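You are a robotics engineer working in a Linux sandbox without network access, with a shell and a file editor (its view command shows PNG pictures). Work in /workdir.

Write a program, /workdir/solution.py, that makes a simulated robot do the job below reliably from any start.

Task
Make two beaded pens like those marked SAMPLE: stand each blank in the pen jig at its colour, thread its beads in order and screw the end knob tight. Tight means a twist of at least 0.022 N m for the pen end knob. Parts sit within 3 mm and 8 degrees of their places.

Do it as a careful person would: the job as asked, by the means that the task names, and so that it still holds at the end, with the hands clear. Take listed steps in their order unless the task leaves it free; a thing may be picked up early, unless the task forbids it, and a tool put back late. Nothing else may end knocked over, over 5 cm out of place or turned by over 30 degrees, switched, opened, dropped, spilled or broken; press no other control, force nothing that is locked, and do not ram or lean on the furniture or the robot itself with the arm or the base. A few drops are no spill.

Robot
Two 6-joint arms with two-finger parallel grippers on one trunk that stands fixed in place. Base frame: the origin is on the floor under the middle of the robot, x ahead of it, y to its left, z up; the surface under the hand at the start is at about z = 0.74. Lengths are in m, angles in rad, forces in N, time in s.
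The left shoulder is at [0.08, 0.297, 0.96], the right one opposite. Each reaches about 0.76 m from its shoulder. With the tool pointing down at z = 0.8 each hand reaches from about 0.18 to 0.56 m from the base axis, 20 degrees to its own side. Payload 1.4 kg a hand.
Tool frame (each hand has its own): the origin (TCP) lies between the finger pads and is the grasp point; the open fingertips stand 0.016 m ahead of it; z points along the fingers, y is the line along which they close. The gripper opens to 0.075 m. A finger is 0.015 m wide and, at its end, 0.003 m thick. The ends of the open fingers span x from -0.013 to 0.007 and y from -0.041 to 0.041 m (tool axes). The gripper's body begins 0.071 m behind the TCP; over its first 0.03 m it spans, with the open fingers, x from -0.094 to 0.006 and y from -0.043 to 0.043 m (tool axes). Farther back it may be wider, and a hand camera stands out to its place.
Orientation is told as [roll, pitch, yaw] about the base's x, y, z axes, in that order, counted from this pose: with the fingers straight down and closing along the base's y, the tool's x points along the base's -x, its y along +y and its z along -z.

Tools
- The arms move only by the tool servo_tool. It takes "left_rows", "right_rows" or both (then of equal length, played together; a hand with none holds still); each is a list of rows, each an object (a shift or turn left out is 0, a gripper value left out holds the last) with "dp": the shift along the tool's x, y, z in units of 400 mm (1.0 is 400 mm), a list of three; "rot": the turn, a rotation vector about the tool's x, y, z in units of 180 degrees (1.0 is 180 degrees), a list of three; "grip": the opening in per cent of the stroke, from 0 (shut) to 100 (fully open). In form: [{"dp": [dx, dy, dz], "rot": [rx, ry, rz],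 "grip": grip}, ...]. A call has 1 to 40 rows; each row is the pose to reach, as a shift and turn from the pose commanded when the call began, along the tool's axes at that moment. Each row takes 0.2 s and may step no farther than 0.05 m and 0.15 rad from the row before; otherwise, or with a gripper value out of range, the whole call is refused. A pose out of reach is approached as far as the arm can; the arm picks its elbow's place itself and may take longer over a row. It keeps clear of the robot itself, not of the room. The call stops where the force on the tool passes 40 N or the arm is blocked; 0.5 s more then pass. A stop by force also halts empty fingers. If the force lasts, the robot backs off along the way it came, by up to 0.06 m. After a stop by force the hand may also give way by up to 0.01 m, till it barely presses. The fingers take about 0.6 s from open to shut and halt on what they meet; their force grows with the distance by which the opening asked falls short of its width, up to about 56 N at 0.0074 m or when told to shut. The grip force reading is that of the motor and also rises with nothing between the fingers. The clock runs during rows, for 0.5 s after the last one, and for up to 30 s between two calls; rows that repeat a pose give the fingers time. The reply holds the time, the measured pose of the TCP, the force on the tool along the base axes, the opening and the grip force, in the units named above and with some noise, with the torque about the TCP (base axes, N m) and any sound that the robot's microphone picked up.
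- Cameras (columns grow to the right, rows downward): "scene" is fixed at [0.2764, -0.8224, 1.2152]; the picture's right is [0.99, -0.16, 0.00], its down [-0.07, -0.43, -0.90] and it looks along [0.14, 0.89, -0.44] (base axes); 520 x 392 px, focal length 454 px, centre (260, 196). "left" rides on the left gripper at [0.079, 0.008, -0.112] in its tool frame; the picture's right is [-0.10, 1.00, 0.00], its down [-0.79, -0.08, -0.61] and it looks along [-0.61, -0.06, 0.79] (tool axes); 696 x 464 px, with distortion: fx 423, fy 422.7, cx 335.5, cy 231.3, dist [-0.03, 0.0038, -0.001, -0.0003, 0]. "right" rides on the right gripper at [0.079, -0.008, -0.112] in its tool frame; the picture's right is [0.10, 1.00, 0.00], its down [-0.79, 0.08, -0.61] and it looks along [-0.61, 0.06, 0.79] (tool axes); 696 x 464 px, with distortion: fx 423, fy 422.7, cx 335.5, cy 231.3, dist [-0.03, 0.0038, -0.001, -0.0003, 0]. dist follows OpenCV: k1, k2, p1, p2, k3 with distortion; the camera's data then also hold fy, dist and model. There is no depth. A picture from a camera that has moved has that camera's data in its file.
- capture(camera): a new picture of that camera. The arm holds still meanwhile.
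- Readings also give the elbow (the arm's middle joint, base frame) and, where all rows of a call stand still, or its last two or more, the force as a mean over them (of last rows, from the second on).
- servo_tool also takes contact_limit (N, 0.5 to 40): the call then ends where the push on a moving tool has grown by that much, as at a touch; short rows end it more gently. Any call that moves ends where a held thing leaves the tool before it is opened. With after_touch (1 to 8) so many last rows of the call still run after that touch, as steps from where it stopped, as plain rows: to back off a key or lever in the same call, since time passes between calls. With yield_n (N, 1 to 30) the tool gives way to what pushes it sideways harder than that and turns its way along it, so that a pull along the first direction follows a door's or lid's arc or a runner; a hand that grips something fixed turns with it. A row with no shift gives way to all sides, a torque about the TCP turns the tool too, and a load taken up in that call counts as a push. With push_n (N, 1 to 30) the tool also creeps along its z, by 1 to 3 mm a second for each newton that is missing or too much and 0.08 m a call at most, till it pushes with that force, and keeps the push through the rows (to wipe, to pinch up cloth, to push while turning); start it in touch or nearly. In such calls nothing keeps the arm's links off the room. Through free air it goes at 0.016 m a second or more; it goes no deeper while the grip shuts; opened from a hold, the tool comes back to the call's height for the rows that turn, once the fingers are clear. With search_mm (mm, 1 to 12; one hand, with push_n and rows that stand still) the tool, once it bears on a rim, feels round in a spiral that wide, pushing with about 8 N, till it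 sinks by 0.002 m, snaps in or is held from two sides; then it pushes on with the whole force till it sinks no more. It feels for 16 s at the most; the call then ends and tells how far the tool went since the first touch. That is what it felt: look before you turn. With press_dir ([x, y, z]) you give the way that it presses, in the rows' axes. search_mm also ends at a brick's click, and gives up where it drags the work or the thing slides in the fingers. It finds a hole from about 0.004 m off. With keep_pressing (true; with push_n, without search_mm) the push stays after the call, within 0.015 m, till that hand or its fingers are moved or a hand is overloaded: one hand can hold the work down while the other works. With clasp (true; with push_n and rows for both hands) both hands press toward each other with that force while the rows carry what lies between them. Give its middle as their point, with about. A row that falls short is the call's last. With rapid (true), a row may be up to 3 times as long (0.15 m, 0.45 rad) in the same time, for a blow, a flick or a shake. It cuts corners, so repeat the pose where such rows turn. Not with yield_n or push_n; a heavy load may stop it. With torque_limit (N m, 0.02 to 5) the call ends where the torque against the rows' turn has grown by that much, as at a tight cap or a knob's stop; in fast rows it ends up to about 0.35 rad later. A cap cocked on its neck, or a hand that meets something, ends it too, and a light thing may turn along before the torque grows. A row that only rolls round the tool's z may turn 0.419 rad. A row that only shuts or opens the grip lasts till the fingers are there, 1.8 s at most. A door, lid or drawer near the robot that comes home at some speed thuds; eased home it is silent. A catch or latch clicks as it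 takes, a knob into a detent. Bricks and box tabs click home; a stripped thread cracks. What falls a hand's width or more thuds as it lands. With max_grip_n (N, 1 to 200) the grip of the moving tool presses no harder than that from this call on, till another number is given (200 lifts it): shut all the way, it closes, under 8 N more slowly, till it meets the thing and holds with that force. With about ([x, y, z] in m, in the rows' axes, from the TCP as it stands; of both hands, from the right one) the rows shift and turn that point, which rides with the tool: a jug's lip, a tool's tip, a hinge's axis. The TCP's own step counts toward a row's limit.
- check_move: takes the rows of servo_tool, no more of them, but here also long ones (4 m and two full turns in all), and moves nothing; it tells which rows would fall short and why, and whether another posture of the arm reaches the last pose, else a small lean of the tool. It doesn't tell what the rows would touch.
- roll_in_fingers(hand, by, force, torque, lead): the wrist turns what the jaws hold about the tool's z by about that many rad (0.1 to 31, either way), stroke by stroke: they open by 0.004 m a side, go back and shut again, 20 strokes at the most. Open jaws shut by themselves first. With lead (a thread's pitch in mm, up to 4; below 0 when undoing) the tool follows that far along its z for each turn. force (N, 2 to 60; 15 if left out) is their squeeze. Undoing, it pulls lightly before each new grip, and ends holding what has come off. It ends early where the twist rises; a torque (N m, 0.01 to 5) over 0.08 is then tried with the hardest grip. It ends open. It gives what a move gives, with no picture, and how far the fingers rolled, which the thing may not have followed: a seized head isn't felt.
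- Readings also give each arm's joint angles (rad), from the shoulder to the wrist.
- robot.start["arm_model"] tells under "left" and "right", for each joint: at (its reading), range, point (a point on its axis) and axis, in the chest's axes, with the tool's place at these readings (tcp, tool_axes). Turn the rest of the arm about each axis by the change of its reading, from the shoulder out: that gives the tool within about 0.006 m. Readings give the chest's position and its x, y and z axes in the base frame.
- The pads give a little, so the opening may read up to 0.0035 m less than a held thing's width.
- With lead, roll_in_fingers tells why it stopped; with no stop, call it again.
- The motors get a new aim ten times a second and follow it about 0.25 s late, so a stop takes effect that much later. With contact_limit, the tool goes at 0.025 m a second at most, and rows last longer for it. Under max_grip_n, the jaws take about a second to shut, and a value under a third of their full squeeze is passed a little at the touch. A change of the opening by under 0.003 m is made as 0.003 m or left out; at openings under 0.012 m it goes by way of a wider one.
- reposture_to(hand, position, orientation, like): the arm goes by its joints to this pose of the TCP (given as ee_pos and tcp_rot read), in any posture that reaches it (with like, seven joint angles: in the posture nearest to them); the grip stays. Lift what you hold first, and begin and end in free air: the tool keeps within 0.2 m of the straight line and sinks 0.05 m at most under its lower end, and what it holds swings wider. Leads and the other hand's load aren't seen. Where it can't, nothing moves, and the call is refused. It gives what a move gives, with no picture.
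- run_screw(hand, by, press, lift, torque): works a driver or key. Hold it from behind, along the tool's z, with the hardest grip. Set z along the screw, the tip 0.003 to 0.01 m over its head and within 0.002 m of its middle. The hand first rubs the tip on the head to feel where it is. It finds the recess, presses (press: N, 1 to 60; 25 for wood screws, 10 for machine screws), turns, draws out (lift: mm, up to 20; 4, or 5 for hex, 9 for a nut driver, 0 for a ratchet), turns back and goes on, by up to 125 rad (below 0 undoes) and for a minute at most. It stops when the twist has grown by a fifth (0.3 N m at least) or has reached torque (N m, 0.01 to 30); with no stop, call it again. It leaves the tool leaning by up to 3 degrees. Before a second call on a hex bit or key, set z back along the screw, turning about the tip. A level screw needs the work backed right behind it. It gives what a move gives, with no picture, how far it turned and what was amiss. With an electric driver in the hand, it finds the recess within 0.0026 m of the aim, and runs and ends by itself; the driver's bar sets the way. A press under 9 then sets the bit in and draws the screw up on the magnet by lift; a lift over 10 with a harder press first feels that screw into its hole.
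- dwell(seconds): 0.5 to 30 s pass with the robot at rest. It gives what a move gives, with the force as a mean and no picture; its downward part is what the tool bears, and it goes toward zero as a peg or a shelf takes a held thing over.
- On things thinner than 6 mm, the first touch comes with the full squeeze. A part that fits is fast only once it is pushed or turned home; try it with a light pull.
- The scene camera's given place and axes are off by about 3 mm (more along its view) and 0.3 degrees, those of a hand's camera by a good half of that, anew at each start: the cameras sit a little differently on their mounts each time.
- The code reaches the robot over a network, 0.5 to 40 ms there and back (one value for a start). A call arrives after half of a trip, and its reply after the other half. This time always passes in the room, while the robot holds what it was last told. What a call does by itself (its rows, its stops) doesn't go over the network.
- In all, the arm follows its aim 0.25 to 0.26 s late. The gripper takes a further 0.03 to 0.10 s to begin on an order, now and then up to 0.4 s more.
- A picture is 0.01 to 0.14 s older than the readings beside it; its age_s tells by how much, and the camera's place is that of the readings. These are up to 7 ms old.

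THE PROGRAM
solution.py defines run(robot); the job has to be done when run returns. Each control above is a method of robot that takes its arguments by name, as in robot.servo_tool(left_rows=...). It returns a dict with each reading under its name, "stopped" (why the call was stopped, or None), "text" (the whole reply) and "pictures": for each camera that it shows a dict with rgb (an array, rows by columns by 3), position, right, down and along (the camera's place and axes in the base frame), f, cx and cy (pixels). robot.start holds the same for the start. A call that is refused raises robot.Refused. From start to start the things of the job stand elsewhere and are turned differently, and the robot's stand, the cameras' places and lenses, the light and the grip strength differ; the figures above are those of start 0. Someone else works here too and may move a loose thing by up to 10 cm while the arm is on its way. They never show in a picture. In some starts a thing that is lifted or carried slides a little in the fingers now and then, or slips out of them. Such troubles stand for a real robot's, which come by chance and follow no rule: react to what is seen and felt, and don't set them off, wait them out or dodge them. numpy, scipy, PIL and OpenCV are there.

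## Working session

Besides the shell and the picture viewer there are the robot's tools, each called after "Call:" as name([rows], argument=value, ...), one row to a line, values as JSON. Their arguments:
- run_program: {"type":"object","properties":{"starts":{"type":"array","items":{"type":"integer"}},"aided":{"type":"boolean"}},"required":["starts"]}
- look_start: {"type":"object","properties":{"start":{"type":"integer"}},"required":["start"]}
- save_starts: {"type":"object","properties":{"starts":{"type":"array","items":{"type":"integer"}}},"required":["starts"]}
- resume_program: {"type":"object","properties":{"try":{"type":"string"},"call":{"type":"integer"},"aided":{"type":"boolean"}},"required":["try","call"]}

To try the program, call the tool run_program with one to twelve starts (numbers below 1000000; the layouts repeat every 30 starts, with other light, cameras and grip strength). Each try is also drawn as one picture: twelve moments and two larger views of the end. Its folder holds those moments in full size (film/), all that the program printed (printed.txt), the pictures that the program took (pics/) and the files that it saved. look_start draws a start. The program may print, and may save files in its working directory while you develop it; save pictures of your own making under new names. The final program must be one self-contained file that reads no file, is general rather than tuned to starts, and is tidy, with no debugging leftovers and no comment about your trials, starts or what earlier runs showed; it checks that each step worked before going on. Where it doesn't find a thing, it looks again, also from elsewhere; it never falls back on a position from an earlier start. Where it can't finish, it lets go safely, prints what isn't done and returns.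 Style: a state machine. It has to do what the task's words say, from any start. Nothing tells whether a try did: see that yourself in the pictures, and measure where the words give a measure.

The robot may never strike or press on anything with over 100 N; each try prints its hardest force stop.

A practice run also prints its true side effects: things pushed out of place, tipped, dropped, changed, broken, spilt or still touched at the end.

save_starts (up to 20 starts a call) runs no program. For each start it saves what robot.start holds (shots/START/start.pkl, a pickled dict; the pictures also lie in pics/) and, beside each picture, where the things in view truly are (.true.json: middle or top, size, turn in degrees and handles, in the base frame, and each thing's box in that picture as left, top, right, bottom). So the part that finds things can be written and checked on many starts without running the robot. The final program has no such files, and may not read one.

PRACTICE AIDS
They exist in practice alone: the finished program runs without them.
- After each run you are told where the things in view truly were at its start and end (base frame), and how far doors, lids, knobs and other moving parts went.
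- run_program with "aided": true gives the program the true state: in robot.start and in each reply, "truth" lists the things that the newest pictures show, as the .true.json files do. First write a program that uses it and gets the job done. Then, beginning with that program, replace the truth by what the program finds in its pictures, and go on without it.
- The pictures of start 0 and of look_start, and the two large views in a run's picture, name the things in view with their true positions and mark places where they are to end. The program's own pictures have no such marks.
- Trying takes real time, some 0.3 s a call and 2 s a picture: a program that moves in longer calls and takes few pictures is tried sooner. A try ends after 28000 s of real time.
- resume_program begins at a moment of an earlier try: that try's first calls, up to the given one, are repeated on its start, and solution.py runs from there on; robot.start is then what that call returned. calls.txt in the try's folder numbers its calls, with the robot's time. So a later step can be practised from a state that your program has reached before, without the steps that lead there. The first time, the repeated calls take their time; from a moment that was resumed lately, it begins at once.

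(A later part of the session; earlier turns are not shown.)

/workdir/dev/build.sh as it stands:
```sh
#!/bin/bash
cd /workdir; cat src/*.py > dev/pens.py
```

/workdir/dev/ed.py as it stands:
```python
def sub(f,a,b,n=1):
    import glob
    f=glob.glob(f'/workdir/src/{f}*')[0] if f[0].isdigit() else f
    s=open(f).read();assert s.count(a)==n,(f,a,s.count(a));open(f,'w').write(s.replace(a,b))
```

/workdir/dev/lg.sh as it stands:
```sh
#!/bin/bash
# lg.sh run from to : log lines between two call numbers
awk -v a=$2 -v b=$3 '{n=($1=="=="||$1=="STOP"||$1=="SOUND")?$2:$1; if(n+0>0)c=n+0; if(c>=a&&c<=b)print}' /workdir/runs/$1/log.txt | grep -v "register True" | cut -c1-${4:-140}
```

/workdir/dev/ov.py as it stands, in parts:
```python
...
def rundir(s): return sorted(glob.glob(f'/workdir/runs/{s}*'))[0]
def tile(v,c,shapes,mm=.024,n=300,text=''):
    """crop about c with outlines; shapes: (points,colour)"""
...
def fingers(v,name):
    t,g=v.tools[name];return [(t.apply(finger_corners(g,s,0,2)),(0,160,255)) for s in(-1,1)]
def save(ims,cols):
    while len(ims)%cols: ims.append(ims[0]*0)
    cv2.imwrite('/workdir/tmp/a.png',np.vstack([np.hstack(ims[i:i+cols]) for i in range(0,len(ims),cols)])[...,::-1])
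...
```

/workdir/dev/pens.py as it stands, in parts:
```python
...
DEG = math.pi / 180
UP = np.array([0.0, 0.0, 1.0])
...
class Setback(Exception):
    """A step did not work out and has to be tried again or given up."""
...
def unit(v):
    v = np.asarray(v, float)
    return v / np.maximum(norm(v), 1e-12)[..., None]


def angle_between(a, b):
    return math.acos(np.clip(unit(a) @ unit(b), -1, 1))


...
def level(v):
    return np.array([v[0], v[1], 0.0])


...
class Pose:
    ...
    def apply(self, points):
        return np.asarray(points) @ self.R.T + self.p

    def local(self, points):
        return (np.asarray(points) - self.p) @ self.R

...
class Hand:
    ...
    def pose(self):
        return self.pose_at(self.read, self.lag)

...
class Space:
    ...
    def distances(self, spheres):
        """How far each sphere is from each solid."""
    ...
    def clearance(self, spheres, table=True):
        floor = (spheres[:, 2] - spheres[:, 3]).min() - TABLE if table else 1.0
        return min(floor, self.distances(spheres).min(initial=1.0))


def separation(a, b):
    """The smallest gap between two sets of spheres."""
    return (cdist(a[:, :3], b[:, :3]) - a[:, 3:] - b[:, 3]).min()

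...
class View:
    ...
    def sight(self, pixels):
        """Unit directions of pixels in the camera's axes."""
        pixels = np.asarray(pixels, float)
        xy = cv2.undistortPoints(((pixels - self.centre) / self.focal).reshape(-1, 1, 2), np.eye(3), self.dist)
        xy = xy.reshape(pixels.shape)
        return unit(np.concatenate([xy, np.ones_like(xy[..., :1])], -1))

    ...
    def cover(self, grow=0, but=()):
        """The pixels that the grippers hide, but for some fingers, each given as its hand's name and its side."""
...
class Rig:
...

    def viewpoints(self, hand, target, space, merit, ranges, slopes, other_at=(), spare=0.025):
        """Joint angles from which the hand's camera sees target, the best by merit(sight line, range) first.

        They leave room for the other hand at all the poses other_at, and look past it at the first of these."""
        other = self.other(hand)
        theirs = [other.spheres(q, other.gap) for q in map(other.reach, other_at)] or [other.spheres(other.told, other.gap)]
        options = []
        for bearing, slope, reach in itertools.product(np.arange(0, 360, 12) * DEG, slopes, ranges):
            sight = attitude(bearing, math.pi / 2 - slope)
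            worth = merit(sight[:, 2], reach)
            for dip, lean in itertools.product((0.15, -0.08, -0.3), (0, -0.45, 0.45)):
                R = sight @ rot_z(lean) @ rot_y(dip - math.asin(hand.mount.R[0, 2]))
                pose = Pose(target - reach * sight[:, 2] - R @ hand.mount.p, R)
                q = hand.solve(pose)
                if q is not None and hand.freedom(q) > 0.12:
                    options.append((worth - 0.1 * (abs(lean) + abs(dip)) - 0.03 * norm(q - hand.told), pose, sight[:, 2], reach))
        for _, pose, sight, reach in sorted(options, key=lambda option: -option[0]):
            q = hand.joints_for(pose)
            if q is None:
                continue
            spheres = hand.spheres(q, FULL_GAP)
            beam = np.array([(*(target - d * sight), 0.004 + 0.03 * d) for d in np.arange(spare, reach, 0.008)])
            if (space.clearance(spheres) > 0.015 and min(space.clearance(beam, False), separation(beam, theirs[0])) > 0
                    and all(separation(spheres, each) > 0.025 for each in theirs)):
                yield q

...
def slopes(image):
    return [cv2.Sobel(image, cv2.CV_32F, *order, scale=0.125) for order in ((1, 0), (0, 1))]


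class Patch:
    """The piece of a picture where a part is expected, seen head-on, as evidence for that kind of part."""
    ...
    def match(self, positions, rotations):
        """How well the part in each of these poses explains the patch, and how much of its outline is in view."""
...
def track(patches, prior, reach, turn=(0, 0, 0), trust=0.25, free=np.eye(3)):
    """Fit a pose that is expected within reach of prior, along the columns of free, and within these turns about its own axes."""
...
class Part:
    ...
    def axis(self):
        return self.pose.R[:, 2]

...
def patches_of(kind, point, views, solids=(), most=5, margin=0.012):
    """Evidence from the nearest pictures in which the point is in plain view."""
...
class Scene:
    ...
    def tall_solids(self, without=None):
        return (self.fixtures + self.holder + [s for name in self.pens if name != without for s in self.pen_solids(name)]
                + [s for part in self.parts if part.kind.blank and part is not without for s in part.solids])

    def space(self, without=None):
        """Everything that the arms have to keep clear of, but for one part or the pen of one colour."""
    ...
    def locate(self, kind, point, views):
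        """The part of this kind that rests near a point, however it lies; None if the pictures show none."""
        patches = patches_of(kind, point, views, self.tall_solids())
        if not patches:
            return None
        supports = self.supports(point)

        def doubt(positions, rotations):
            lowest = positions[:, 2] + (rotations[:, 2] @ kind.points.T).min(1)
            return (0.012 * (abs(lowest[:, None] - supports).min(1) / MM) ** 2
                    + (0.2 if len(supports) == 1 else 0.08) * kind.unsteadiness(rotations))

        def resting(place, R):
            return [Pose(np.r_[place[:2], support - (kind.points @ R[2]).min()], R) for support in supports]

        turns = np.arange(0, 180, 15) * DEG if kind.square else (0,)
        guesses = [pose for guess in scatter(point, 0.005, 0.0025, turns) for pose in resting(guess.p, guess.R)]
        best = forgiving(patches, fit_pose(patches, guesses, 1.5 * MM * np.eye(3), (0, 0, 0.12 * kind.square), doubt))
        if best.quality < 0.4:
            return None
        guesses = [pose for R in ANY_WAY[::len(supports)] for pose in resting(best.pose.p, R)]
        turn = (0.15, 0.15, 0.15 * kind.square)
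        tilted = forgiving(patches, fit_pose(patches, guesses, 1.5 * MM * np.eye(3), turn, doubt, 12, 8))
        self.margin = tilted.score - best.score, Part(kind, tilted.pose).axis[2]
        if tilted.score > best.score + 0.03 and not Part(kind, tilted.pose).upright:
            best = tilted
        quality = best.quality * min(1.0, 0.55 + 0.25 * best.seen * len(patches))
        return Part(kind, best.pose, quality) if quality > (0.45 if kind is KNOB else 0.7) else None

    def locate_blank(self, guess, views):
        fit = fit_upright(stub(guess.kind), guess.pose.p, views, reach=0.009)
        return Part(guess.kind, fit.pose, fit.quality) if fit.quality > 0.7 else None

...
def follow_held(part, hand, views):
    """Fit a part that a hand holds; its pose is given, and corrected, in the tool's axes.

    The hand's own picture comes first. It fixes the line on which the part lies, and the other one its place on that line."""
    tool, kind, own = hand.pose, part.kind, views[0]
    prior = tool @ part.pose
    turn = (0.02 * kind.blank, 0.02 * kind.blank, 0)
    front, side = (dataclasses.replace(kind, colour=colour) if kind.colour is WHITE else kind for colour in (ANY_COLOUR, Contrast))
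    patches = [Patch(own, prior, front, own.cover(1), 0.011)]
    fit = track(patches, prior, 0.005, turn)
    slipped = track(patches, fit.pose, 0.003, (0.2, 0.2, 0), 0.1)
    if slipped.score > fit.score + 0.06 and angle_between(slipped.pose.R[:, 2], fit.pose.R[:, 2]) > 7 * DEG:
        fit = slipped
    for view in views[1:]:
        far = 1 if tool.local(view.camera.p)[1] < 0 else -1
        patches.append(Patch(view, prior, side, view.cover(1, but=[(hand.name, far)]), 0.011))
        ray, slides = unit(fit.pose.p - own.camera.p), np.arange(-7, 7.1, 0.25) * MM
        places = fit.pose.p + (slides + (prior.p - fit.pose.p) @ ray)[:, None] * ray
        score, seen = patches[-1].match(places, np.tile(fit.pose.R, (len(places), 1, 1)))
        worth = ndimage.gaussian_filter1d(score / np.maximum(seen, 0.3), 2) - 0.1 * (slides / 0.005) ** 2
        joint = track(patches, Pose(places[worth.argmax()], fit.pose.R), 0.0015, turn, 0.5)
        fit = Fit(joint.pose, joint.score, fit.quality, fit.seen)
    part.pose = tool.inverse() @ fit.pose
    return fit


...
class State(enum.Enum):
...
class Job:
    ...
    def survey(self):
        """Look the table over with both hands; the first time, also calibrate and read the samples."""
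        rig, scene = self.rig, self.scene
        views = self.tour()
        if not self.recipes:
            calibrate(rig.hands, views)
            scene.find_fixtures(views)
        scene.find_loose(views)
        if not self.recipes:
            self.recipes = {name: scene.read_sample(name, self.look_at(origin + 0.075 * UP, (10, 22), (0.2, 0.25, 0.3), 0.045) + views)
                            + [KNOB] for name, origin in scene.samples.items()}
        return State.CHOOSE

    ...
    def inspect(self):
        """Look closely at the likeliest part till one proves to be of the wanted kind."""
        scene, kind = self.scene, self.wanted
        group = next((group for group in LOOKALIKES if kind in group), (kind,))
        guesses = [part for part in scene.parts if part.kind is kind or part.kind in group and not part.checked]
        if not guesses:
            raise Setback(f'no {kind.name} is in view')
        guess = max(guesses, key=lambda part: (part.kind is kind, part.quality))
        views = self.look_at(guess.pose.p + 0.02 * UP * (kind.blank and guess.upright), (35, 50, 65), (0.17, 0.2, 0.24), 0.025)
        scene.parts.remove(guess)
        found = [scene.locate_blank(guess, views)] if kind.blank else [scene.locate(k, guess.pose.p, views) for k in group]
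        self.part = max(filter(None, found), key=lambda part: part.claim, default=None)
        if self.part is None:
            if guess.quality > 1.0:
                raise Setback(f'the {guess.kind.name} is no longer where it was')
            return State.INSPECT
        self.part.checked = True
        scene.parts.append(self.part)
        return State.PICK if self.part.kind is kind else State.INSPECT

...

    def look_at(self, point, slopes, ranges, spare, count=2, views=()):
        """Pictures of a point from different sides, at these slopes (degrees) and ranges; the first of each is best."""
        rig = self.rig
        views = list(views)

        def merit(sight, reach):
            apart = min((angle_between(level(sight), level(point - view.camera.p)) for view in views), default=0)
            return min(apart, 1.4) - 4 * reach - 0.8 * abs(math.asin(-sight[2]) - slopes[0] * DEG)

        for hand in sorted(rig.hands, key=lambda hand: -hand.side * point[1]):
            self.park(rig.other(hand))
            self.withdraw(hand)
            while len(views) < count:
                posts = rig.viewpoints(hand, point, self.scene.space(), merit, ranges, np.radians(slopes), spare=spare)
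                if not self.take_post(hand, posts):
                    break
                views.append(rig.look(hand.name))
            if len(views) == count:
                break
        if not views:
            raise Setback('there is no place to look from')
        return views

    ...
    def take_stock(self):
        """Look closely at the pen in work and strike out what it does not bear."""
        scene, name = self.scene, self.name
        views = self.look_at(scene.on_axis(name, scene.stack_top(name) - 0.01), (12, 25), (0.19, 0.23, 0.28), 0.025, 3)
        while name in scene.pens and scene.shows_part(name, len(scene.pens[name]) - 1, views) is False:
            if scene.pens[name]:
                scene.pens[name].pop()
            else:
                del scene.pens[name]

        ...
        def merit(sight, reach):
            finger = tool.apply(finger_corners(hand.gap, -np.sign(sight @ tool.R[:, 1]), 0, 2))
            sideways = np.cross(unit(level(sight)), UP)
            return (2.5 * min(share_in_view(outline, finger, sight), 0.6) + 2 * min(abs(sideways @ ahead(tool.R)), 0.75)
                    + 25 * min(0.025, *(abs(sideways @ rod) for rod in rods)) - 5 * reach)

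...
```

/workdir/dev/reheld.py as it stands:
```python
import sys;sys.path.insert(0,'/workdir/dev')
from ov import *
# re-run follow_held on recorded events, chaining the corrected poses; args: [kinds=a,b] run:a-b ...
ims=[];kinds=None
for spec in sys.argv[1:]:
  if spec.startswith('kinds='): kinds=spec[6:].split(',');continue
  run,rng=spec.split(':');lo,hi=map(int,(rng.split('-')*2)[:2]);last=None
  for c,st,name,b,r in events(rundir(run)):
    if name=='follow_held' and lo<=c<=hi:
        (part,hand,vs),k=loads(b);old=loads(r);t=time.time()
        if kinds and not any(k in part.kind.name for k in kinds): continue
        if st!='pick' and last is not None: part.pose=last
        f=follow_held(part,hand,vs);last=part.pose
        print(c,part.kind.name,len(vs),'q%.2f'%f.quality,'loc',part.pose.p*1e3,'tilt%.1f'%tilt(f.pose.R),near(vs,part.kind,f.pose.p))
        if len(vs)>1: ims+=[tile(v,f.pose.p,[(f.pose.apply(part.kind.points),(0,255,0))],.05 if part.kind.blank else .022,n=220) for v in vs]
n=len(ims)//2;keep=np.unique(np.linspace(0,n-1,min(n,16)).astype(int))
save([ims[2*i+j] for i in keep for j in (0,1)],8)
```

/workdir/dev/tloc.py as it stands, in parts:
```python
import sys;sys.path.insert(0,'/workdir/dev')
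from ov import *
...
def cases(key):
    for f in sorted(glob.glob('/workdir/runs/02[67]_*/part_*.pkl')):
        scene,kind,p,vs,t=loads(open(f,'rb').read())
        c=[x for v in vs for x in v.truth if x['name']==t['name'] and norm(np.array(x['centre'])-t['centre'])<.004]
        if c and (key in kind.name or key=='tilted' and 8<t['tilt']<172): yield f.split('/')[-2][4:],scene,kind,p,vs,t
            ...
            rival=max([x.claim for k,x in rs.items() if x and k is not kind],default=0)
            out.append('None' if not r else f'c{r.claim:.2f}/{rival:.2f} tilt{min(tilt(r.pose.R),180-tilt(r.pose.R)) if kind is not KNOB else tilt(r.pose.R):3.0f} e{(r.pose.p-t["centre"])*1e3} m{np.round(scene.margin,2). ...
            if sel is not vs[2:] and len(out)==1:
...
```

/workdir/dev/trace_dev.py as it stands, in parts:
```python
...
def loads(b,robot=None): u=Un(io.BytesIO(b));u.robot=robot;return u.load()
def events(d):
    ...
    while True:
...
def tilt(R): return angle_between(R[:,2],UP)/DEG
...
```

View /workdir/tmp/a.png

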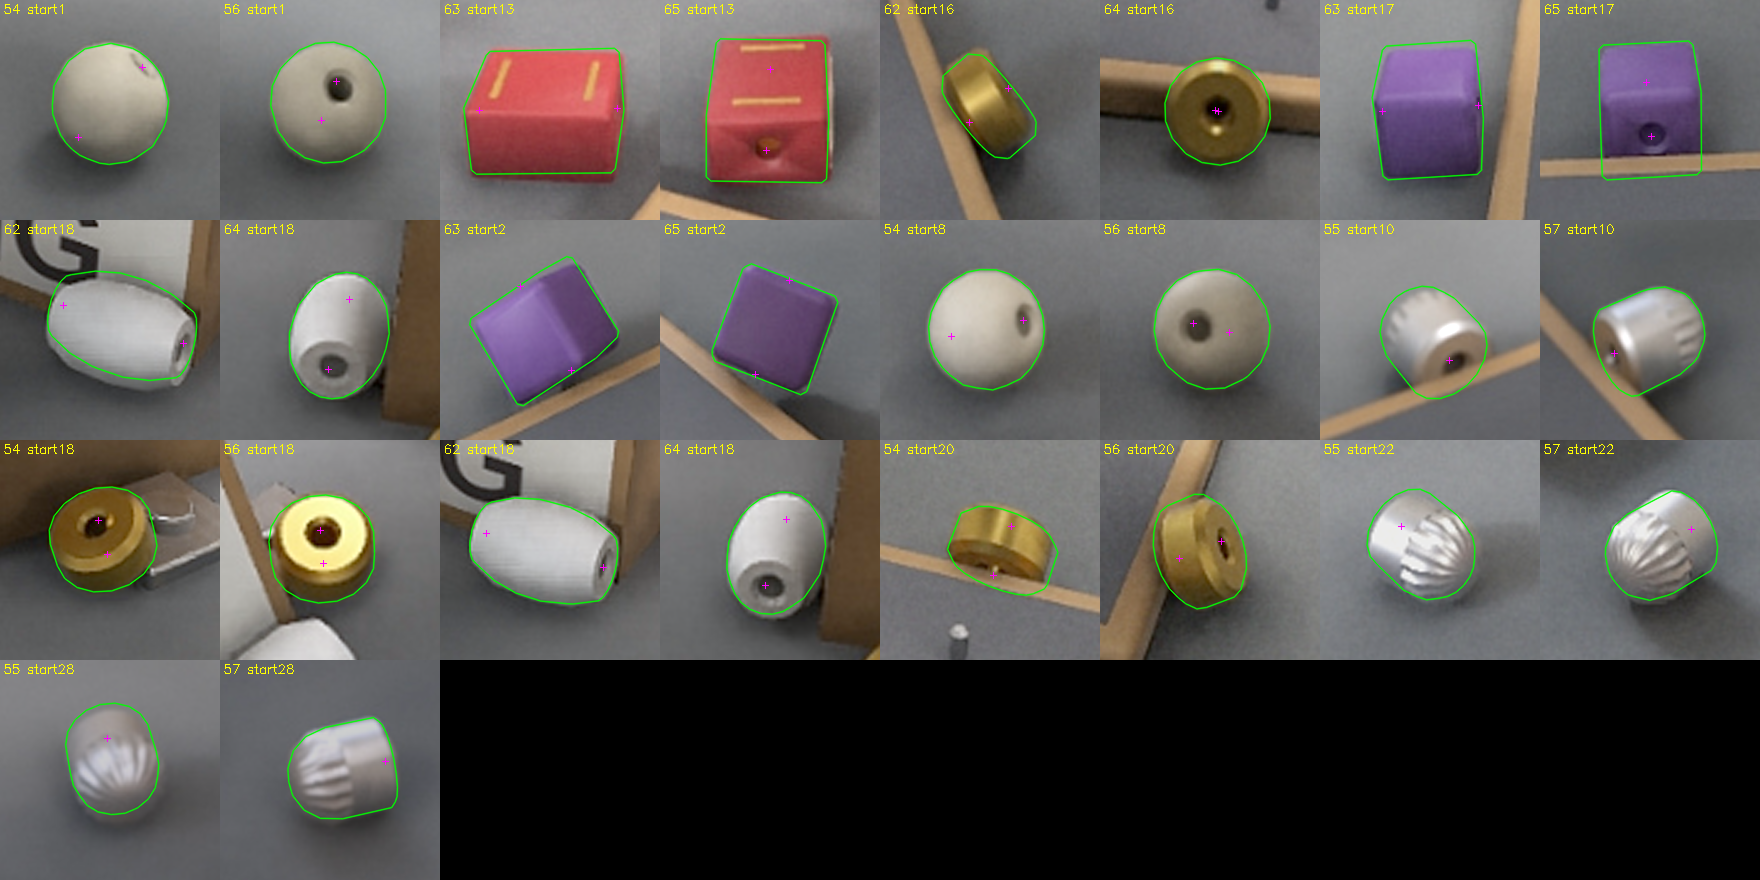

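```bash
cd /workdir && rm -f tmp/a.png; python - <<'E'
import sys;sys.path.insert(0,'/workdir/dev')
from tloc import *
ims=[]
for run,scene,kind,p,vs,t in cases('barrel'):
    if run in('start16','start8','start22','start17','start5','start1'):
        for sel in (vs[:2],vs[2:],vs):
            print(run,[(k.name,r and round(r.claim,2),r and round(tilt(r.pose.R))) for k in LOOKALIKES[0] for r in [scene.locate(k,p,sel)]],len(patches_of(kind,p,sel,scene.tall_solids())))
        for v in vs: ims.append(tile(v,p,[],.022,220,text=run))
save(ims,8)
E
```

```text
start1 [('cream ball', None, None), ('white barrel', np.float64(1.28), 0), ('end knob', np.float64(0.24), 89)] 2
start1 [('cream ball', np.float64(1.36), 12), ('white barrel', np.float64(1.73), 0), ('end knob', np.float64(0.83), 90)] 2
start1 [('cream ball', np.float64(0.89), 0), ('white barrel', np.float64(1.5), 0), ('end knob', np.float64(0.51), 90)] 4
start16 [('cream ball', None, None), ('white barrel', None, None), ('end knob', None, None)] 0
start16 [('cream ball', None, None), ('white barrel', None, None), ('end knob', None, None)] 0
start16 [('cream ball', None, None), ('white barrel', None, None), ('end knob', None, None)] 0
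start17 [('cream ball', None, None), ('white barrel', np.float64(1.0), 0), ('end knob', None, None)] 2
start17 [('cream ball', np.float64(0.94), 160), ('white barrel', np.float64(1.79), 0), ('end knob', np.float64(0.4), 0)] 2
start17 [('cream ball', None, None), ('white barrel', np.float64(1.39), 0), ('end knob', None, None)] 4
start22 [('cream ball', np.float64(1.1), 0), ('white barrel', np.float64(1.31), 0), ('end knob', np.float64(0.54), 90)] 2
start22 [('cream ball', np.float64(1.14), 0), ('white barrel', np.float64(1.78), 0), ('end knob', np.float64(0.64), 0)] 2
start22 [('cream ball', np.float64(1.12), 0), ('white barrel', np.float64(1.5), 0), ('end knob', np.float64(0.57), 0)] 4
start5 [('cream ball', None, None), ('white barrel', np.float64(0.99), 0), ('end knob', None, None)] 2
start5 [('cream ball', np.float64(0.9), 0), ('white barrel', np.float64(1.83), 0), ('end knob', np.float64(0.62), 0)] 2
start5 [('cream ball', None, None), ('white barrel', np.float64(1.37), 0), ('end knob', None, None)] 4
start8 [('cream ball', np.float64(1.15), 0), ('white barrel', np.float64(1.77), 0), ('end knob', np.float64(0.66), 0)] 2
start8 [('cream ball', np.float64(1.11), 0), ('white barrel', np.float64(1.13), 0), ('end knob', np.float64(0.34), 90)] 2
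start8 [('cream ball', np.float64(1.13), 0), ('white barrel', np.float64(1.43), 0), ('end knob', np.float64(0.37), 0)] 4
```

View /workdir/tmp/a.png

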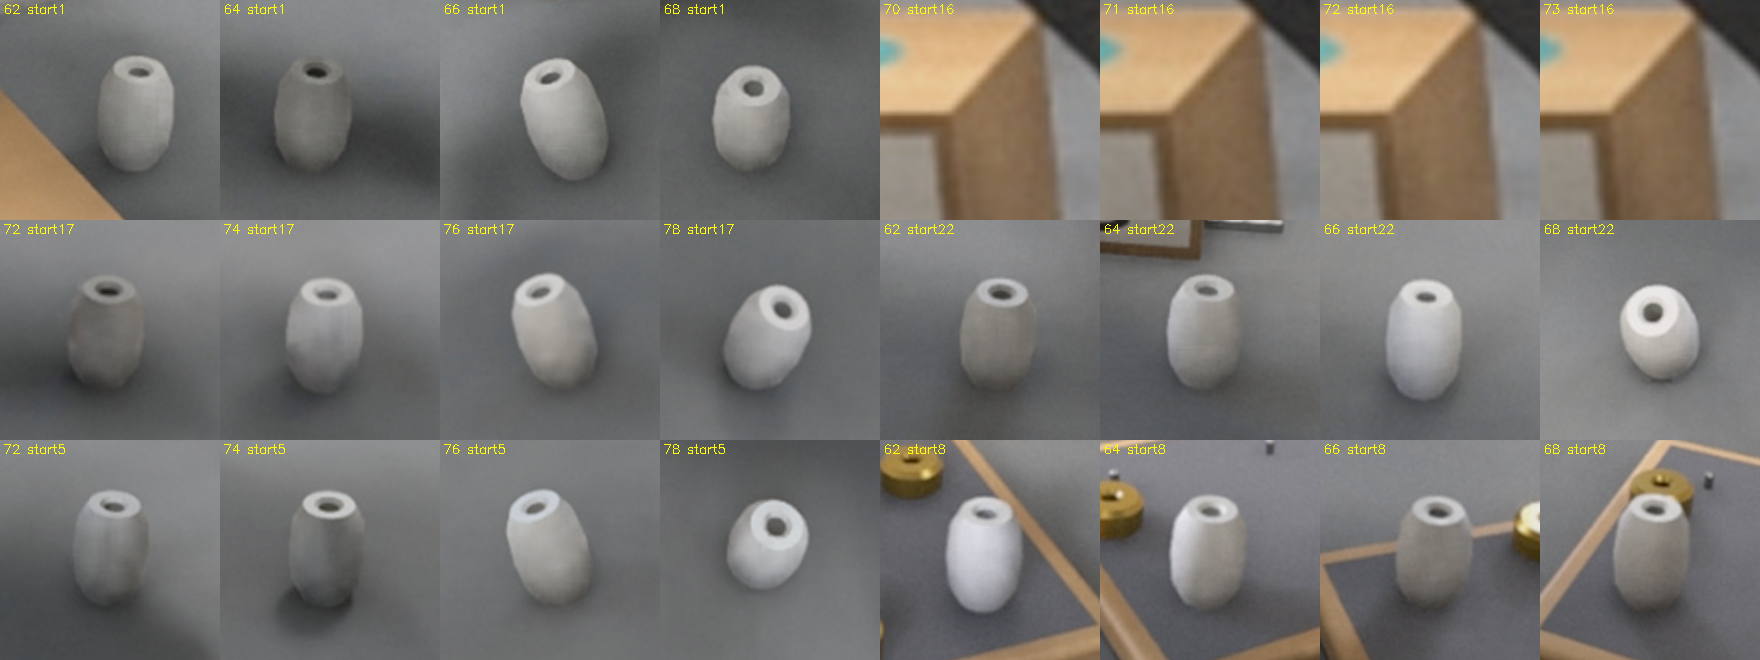

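```bash
cd /workdir && python - <<'E'
import sys;sys.path.insert(0,'dev')
from ed import sub
sub('60','''        self.margin = tilted.score - best.score, Part(kind, tilted.pose).axis[2]
        if tilted.score > best.score + 0.03 and''','''        if tilted.score > best.score + 0.09 and''')
sub('dev/tloc.py',""" m{np.round(scene.margin,2).tolist()}')""","""')""")
sub('30','''other_at=(), spare=0.025):
        """Joint angles from which the hand's camera sees target, the best by merit(sight line, range) first.
''','''other_at=()):
        """Joint angles from which the hand's camera sees target, the best by merit(sight line, range) first, if it has any.
''')
sub('30','''            worth = merit(sight[:, 2], reach)
''','''            worth = merit(sight[:, 2], reach)
            if worth is None:
                continue
''')
sub('30','''        options = []
        for bearing, slope''','''        apart = space.distances(np.r_[target, 0.004][None])[0] > 0
        options = []
        for bearing, slope''')
sub('30','''np.arange(spare, reach, 0.008)])
            if (space.clearance(spheres) > 0.015 and min(space.clearance(beam, False), separation(beam, theirs[0])) > 0
''','''np.arange(0.01, reach, 0.006)])
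            if (space.clearance(spheres) > 0.015 and (space.distances(beam)[:, apart] > 0).all() and separation(beam, theirs[0]) > 0
''')
sub('80','''    def look_at(self, point, slopes, ranges, spare, count=2, views=()):''','''    def look_at(self, point, slopes, ranges, count=2, views=()):''')
sub('80','''            apart = min((angle_between(level(sight), level(point - view.camera.p)) for view in views), default=0)
            return min(apart, 1.4) - 4 * reach - 0.8 * abs(math.asin(-sight[2]) - slopes[0] * DEG)
''','''            apart = min([angle_between(sight, point - view.camera.p) for view in views] + [1.2])
            return apart - 4 * reach - 0.8 * abs(math.asin(-sight[2]) - slopes[0] * DEG) if apart > 0.25 else None
''')
sub('80',"np.radians(slopes), spare=spare)","np.radians(slopes))")
sub('80',"(10, 22), (0.2, 0.25, 0.3), 0.045)","(10, 22), (0.2, 0.25, 0.3))")
sub('80',"(12, 25), (0.19, 0.23, 0.28), 0.025, 3)","(12, 25), (0.19, 0.23, 0.28), 3)")
sub('80','''        views = self.look_at(guess.pose.p + 0.02 * UP * (kind.blank and guess.upright), (35, 50, 65), (0.17, 0.2, 0.24), 0.025)
        scene.parts.remove(guess)
        found = [scene.locate_blank(guess, views)] if kind.blank else [scene.locate(k, guess.pose.p, views) for k in group]
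        self.part = max(filter(None, found), key=lambda part: part.claim, default=None)
        if self.part is None:
            if guess.quality > 1.0:
                raise Setback(f'the {guess.kind.name} is no longer where it was')
            return State.INSPECT
        self.part.checked = True
''','''        focus, views = guess.pose.p + 0.02 * UP * (kind.blank and guess.upright), []
        for count in (2, 4):
            views = self.look_at(focus, (40, 28, 55, 70, 82), (0.17, 0.2, 0.24, 0.3), count, views)
            fits = [scene.locate_blank(guess, views)] if kind.blank else [scene.locate(k, guess.pose.p, views) for k in group]
            found = sorted(filter(None, fits), key=lambda part: -part.claim - 0.1 * (part.kind is guess.kind))
            if found and found[0].upright and all(rival.claim < found[0].claim - 0.2 for rival in found[1:]):
                break
        scene.parts.remove(guess)
        if not found:
            if guess.quality > 1.0:
                raise Setback(f'the {guess.kind.name} is no longer where it was')
            return State.INSPECT
        self.part = found[0]
        self.part.checked = True
''')
sub('75','''    fit = track(patches, prior, 0.005, turn)
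    slipped = track(patches, fit.pose, 0.003, (0.2, 0.2, 0), 0.1)
    if slipped.score > fit.score + 0.06 and angle_between(slipped.pose.R[:, 2], fit.pose.R[:, 2]) > 7 * DEG:
        fit = slipped
''','''
    def or_tilted(fit):
        tilted = track(patches, fit.pose, 0.003, (0.2, 0.2, 0), 0.08)
        return tilted if tilted.score > fit.score + 0.05 and angle_between(tilted.pose.R[:, 2], fit.pose.R[:, 2]) > 6 * DEG else fit

    fit = or_tilted(track(patches, prior, 0.005, turn))
''')
sub('75','''        joint = track(patches, Pose(places[worth.argmax()], fit.pose.R), 0.0015, turn, 0.5)
''','''        joint = or_tilted(track(patches, Pose(places[worth.argmax()], fit.pose.R), 0.0015, turn, 0.5))
''')
E
sh dev/build.sh; python dev/reheld.py 025_start3:576-626; python dev/reheld.py 025_start2:0-900 025_start3:0-500 025_start1:0-900| awk '{for(i=1;i<=NF;i++) if($i ~ /^tilt/){t=substr($i,5); T=substr($NF,2); if(t>90)t=180-t; if(T>90)T=180-T; d=t-T; if(d>4||d<-4)print; n++}} END{print n}' | cut -c1-120 | head -40
```

```text
576 end knob 1 q1.10 loc [ 4.2  0.3 11.2] tilt7.3 e[ 1.   0.1 -0.6] T2
582 end knob 2 q1.23 loc [4.5 0.2 9.4] tilt14.8 e[2.  1.2 0.2] T14
592 end knob 2 q1.21 loc [4.6 0.2 9.1] tilt14.7 e[-0.2  0.5 -1.2] T14
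601 end knob 2 q1.24 loc [4.5 0.2 9.3] tilt14.5 e[ 1.1  1.  -2.1] T14
606 end knob 2 q1.33 loc [4.5 0.2 9.2] tilt7.6 e[ 1.2  1.6 -1.1] T7
609 end knob 2 q1.24 loc [4.3 0.2 9.3] tilt7.7 e[ 1.6  1.2 -0.5] T7
613 end knob 2 q1.37 loc [4.5 0.3 9.1] tilt7.6 e[ 1.8  1.1 -0.8] T7
623 end knob 2 q1.36 loc [4.5 0.3 9.1] tilt7.4 e[ 1.   1.6 -0.9] T7
626 end knob 2 q1.26 loc [4.4 0.3 9.3] tilt7.5 e[ 1.5  1.9 -0.8] T7
194 gold spacer 2 q2.28 loc [ 9.1 -0.6  8.2] tilt7.5 e[-0.7 -1.6  1.8] T1
311 gold spacer 2 q2.61 loc [ 4.9 -0.4 10.7] tilt6.5 e[ 0.4 -2.4  1.9] T1
334 gold spacer 2 q2.49 loc [ 4.6 -0.3 12.4] tilt4.1 e[ 0.8 -0.8  0.3] T0
373 gold spacer 2 q2.10 loc [ 6.8 -0.8  8.4] tilt4.1 e[-2.3 -2.6  2.9] T0
377 gold spacer 2 q2.62 loc [ 4.7  0.2 11.8] tilt6.2 e[ 0.4 -0.4  0.4] T1
384 gold spacer 2 q2.49 loc [ 4.5  0.2 12.3] tilt6.4 e[ 0.8 -0.2 -0. ] T1
389 gold spacer 2 q2.37 loc [ 4.6  0.1 12.2] tilt6.6 e[0.7 0.1 1.3] T1
398 gold spacer 2 q2.42 loc [ 4.7  0.2 12. ] tilt6.6 e[0.1 0.5 0.4] T1
401 gold spacer 2 q2.08 loc [ 7.3 -0.2  7.6] tilt6.6 e[-3.1 -2.3  3.3] T1
405 gold spacer 2 q2.49 loc [ 4.2 -0.4 12.4] tilt6.9 e[ 1.3 -0.2 -0.8] T1
419 gold spacer 2 q2.14 loc [6.5 0.2 9.1] tilt7.6 e[-2.1 -1.4  2.5] T1
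423 gold spacer 2 q2.50 loc [ 4.6 -0.1 12.3] tilt7.7 e[1.2 0.  0.6] T1
427 gold spacer 2 q2.47 loc [ 5.5 -0.5 10.4] tilt6.5 e[-0.8 -1.2  1.3] T1
432 gold spacer 2 q2.42 loc [ 5.6 -0.5 10.2] tilt6.6 e[-0.9 -1.1  1.9] T1
435 gold spacer 2 q2.27 loc [ 4.4 -0.2 12.4] tilt6.5 e[ 1.3  0.  -0.2] T1
251 gold spacer 2 q2.44 loc [ 5.9 -0.6 10.6] tilt8.0 e[ 1.4 -1.5  1.3] T0
260 gold spacer 2 q2.26 loc [ 5.2 -0.4 12.2] tilt8.2 e[ 1.8 -0.2  0.1] T1
377 yellow daisy 2 q2.14 loc [ 3.5 -0.1 11.7] tilt7.6 e[ 0.4 -1.   0.7] T1
381 yellow daisy 2 q1.90 loc [ 3.3 -0.  12.3] tilt7.6 e[ 1.1 -0.5 -0.1] T1
384 yellow daisy 2 q1.96 loc [ 3.5 -0.2 11.5] tilt7.6 e[ 0.8 -0.9 -0.4] T1
452 gold spacer 2 q2.58 loc [ 4.5 -0.3 12.7] tilt6.7 e[ 1.9 -0.8 -0.4] T0
455 gold spacer 2 q2.45 loc [ 5.3 -0.6 11.4] tilt6.7 e[ 0.6 -1.1  0.7] T0
477 green ball 1 q2.06 loc [ 1.3  0.1 11. ] tilt0.9 e[1.5 1.3 0.4] T179
482 green ball 2 q2.20 loc [1.9 0.2 9.8] tilt0.3 e[ 2.9  0.7 -1.3] T180
491 green ball 2 q2.11 loc [2.1 0.2 9.5] tilt6.4 e[ 1.8 -0.2 -1.3] T180
494 green ball 2 q2.08 loc [2.1 0.1 9.5] tilt6.5 e[ 1.7 -0.  -1.2] T180
172 purple cube 2 q2.39 loc [4.1 0.  8.1] tilt6.4 e[ 1.2 -1.   1.9] T0
175 purple cube 2 q2.31 loc [ 5.2 -0.   6.2] tilt6.5 e[-1.2 -1.5  3. ] T0
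202 yellow daisy 2 q2.25 loc [ 3.  -0.2 12. ] tilt7.7 e[ 0.6 -0.2  0.5] T0
209 yellow daisy 2 q1.96 loc [ 3.  -0.4 11.8] tilt7.8 e[ 1.2 -1.2  0.6] T0
212 yellow daisy 2 q2.05 loc [ 3.2 -0.  12. ] tilt6.2 e[ 0.6 -0.9  0.4] T0
393 cream ball 2 q1.55 loc [2.8 0.2 8.6] tilt6.1 e[ 0.4 -1.2  1.7] T0
418 gold spacer 2 q2.33 loc [ 5.8 -0.5 11.7] tilt8.8 e[ 1.7 -1.5  2.8] T1
427 gold spacer 2 q1.95 loc [ 7.2 -0.7  9.6] tilt8.8 e[-1.1 -2.3  2.9] T1
441 gold spacer 2 q2.04 loc [ 5.9 -0.5 11.4] tilt9.7 e[ 0.9 -1.1  1.1] T1
445 gold spacer 2 q1.93 loc [ 7.2 -0.7  9.5] tilt9.7 e[-0.6 -2.2  2.9] T1
452 gold spacer 2 q2.14 loc [ 7.5 -0.4  9.1] tilt5.2 e[-1.6 -2.   2.5] T1
455 gold spacer 2 q1.46 loc [ 9.8 -1.2  5.7] tilt9.4 e[-4.9 -4.6  4.6] T1
574 gold spacer 2 q2.31 loc [ 8.  -0.6  9. ] tilt6.2 e[-1.8 -1.7  2.6] T0
579 gold spacer 2 q2.23 loc [ 8.7 -0.7  7.8] tilt6.0 e[-1.8 -2.5  2.5] T1
```

```bash
cd /workdir && rm -f tmp/a.png; sh dev/lg.sh 025_start2 325 440 | grep "follow_held\|==" | cut -c1-110 | head -24; python dev/reheld.py kinds=gold 025_start2:330-435 025_start1:410-460 >/dev/null
```

```text
   327 follow_held n2 q2.34 seen0.66 loc[ 4.7  0.1 12.4] tilt0.1 e[ 1.3  0.1 -0.1] T0
   330 follow_held n2 q2.29 seen0.66 loc[ 6.4 -0.2  8.2] tilt0.1 e[-2.6 -1.8  3.1] T0
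   334 follow_held n2 q2.32 seen0.60 loc[ 4.9 -0.3 12.4] tilt0.1 e[ 0.6 -1.   0.1] T0
   341 follow_held n2 q2.50 seen0.64 loc[ 5.4  0.  10.3] tilt0.3 e[-0.3 -0.9  1.1] T1
   345 follow_held n2 q2.32 seen0.65 loc[ 4.7  0.2 12.3] tilt0.1 e[ 0.2 -0.4  0. ] T1
   355 follow_held n2 q2.42 seen0.65 loc[ 4.7 -0.1 12.3] tilt0.2 e[ 0.6 -0.8  0.2] T0
   358 follow_held n2 q2.04 seen0.65 loc[ 7.6 -0.8  8. ] tilt0.1 e[-2.7 -2.9  3. ] T0
   362 follow_held n2 q2.29 seen0.61 loc[ 5.  -0.1 10.5] tilt0.3 e[-0.1 -1.2  0.8] T1
   366 follow_held n2 q2.37 seen0.63 loc[ 4.8  0.1 12.4] tilt0.1 e[ 0.8 -0.6  0.3] T0
   370 follow_held n2 q2.44 seen0.65 loc[ 4.7  0.2 12.4] tilt0.1 e[0.7 0.4 0.4] T0
   373 follow_held n2 q2.08 seen0.65 loc[ 6.8 -0.5  7.8] tilt0.1 e[-2.7 -2.5  3.5] T0
   377 follow_held n2 q2.28 seen0.61 loc[ 4.4 -0.  12. ] tilt0.3 e[ 0.8 -0.4  0.4] T1
   384 follow_held n2 q2.52 seen0.62 loc[ 5.4 -0.  10.2] tilt0.0 e[-0.6 -1.2  1.4] T1
   389 follow_held n2 q2.34 seen0.65 loc[ 4.6 -0.1 12.4] tilt0.2 e[ 0.9 -0.   1.2] T1
   398 follow_held n2 q2.45 seen0.65 loc[ 4.5  0.2 12.4] tilt0.2 e[ 0.5 -0.3  0.1] T1
   401 follow_held n2 q2.20 seen0.65 loc[ 6.6 -0.3  8.2] tilt0.1 e[-2.3 -2.   3. ] T1
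   405 follow_held n2 q2.33 seen0.62 loc[ 4.4  0.  11.9] tilt0.3 e[ 0.7  0.  -0.4] T1
   409 follow_held n2 q2.43 seen0.64 loc[ 4.7  0.1 12.4] tilt0.1 e[ 1.3 -0.4  0.1] T1
   416 follow_held n2 q2.36 seen0.65 loc[ 4.8 -0.2 12.3] tilt0.2 e[ 1.1 -0.2  0. ] T1
   419 follow_held n2 q2.08 seen0.63 loc[ 6.6 -0.2  8.1] tilt0.2 e[-2.4 -2.1  3.4] T1
   423 follow_held n2 q2.30 seen0.61 loc[ 4.7 -0.  12.3] tilt0.3 e[1.  0.1 0.6] T1
   427 follow_held n2 q2.49 seen0.63 loc[ 5.3  0.  10.4] tilt0.1 e[-0.9 -0.6  1.5] T1
   432 follow_held n2 q2.37 seen0.66 loc[ 5.4 -0.1 10.3] tilt0.2 e[-0.9 -0.6  1.9] T1
   435 follow_held n2 q2.28 seen0.65 loc[ 4.6  0.1 11.9] tilt0.1 e[0.8 0.1 0.1] T1
```

View /workdir/tmp/a.png

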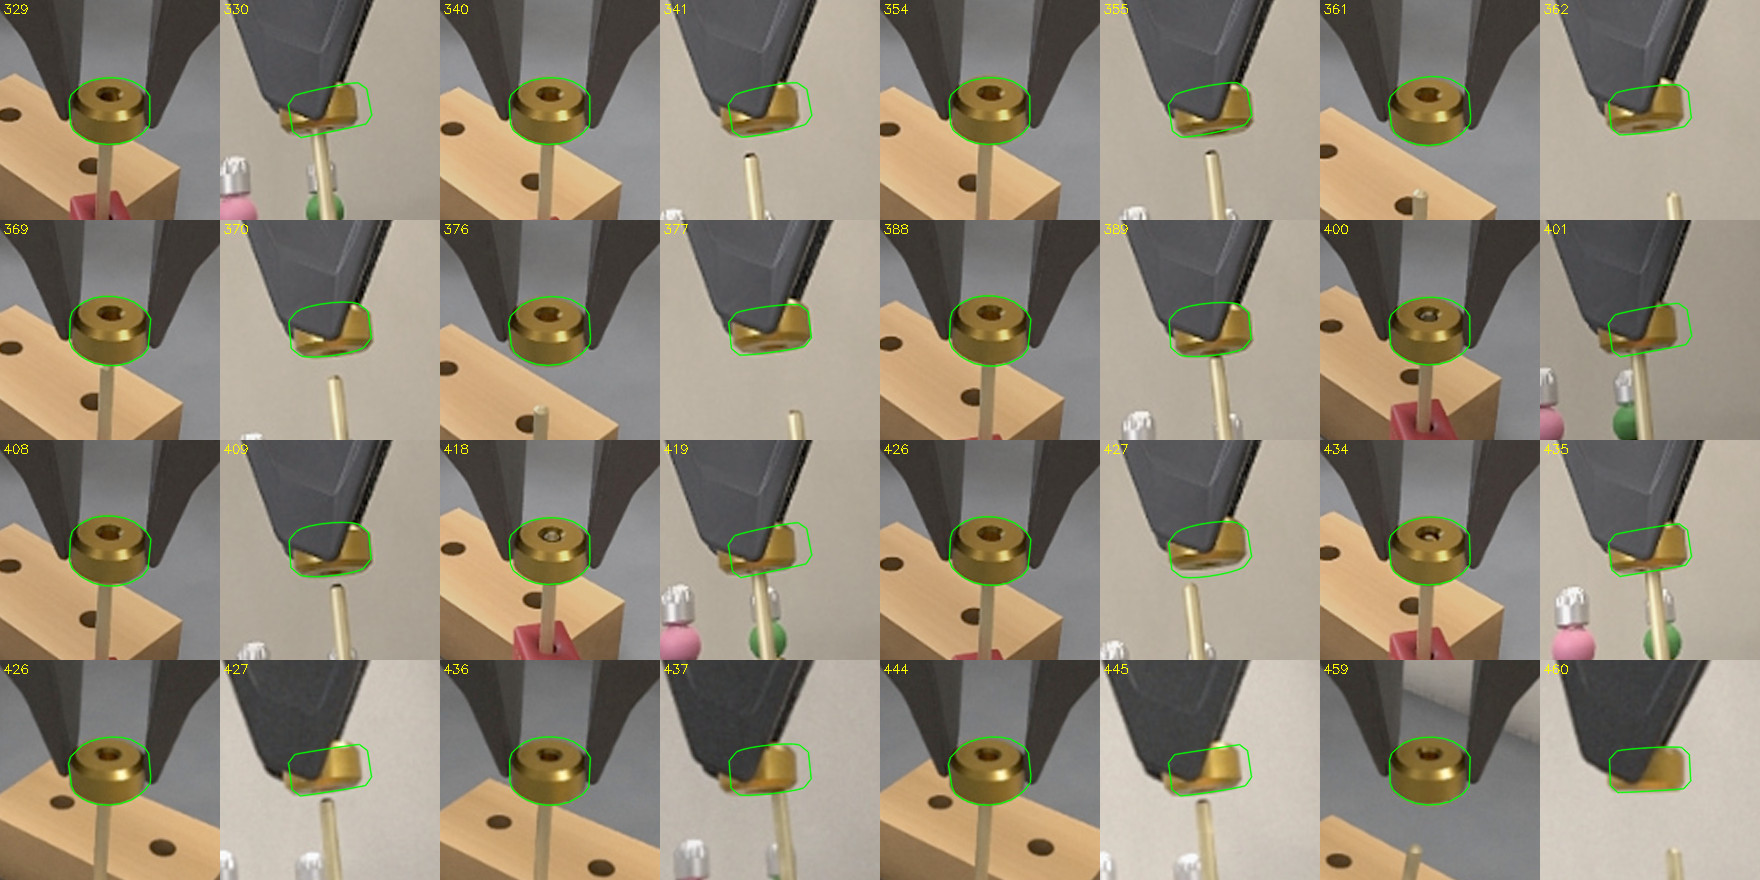

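```bash
cd /workdir && rm -f tmp/a.png; python - <<'E'
import sys;sys.path.insert(0,'/workdir/dev')
from ov import *
ims=[]
for run,cs in (('025_start2',(327,330,341,401)),('025_start1',(427,455))):
  for c,st,name,b,r in events(rundir(run)):
    if name=='follow_held' and c in cs:
        (part,hand,vs),k=loads(b);own,view=vs;tool=hand.pose;prior=tool@part.pose;kind=part.kind
        fit=track([Patch(own,prior,kind,own.cover(1),.011)],prior,.005)
        far=1 if tool.local(view.camera.p)[1]<0 else -1
        pa=Patch(view,prior,kind,view.cover(1,but=[(hand.name,far)]),.011)
        ray=unit(fit.pose.p-own.camera.p);sl=np.arange(-6,6.1,1)*MM;pl=fit.pose.p+(sl+(prior.p-fit.pose.p)@ray)[:,None]*ray
        s,seen=pa.match(pl,np.tile(fit.pose.R,(len(pl),1,1)));print(c,part.pose.p*1e3,'\n',np.round(s,2).tolist(),'\n',np.round(seen,2).tolist())
        ims.append(tile(view,prior.p,fingers(view,hand.name)+[(Pose(p,prior.R).apply(kind.points),(0,255,0)) for p in pl[[6]]]+[(pl,(255,0,0))],.02))
        a=np.dstack([pa.area[...,0],pa.area[...,0],1-pa.area[...,1]])*255
        ims.append(cv2.resize(np.uint8(a.clip(0,255)),(300,300)))
save(ims,6)
E
```

```text
327 [ 4.7  0.  12.3] 
 [-0.02, 0.05, 0.03, 0.21, 0.4, 0.6, 0.9, 0.62, 0.3, 0.08, 0.0, -0.03, -0.04] 
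 [0.57, 0.53, 0.56, 0.63, 0.64, 0.65, 0.67, 0.68, 0.69, 0.7, 0.71, 0.71, 0.73]
330 [ 4.7  0.1 12.4] 
 [0.26, 0.26, 0.22, 0.21, 0.18, 0.13, 0.13, 0.03, -0.04, -0.08, -0.08, -0.11, -0.09] 
 [0.57, 0.53, 0.52, 0.58, 0.62, 0.65, 0.67, 0.66, 0.69, 0.68, 0.68, 0.7, 0.7]
341 [ 4.9 -0.3 12.4] 
 [0.21, 0.19, 0.23, 0.29, 0.3, 0.29, 0.24, 0.19, 0.07, 0.01, -0.07, -0.06, -0.08] 
 [0.57, 0.54, 0.53, 0.61, 0.64, 0.65, 0.67, 0.66, 0.68, 0.69, 0.7, 0.7, 0.72]
401 [ 4.5  0.2 12.4] 
 [0.27, 0.26, 0.22, 0.22, 0.18, 0.12, 0.16, 0.07, -0.05, -0.11, -0.13, -0.12, -0.08] 
 [0.54, 0.53, 0.5, 0.57, 0.6, 0.65, 0.65, 0.67, 0.65, 0.68, 0.68, 0.7, 0.72]
427 [ 6.2  0.  10.9] 
 [0.22, 0.32, 0.32, 0.39, 0.36, 0.36, 0.34, 0.3, 0.11, -0.01, -0.08, -0.08, -0.09] 
 [0.65, 0.62, 0.6, 0.57, 0.63, 0.67, 0.67, 0.7, 0.7, 0.7, 0.7, 0.72, 0.72]
455 [ 7.2 -0.2  9.1] 
 [0.14, 0.15, 0.32, 0.37, 0.33, 0.3, 0.28, 0.21, 0.14, 0.15, -0.02, -0.08, -0.09] 
 [0.72, 0.68, 0.66, 0.62, 0.61, 0.59, 0.58, 0.66, 0.67, 0.68, 0.68, 0.7, 0.72]
```

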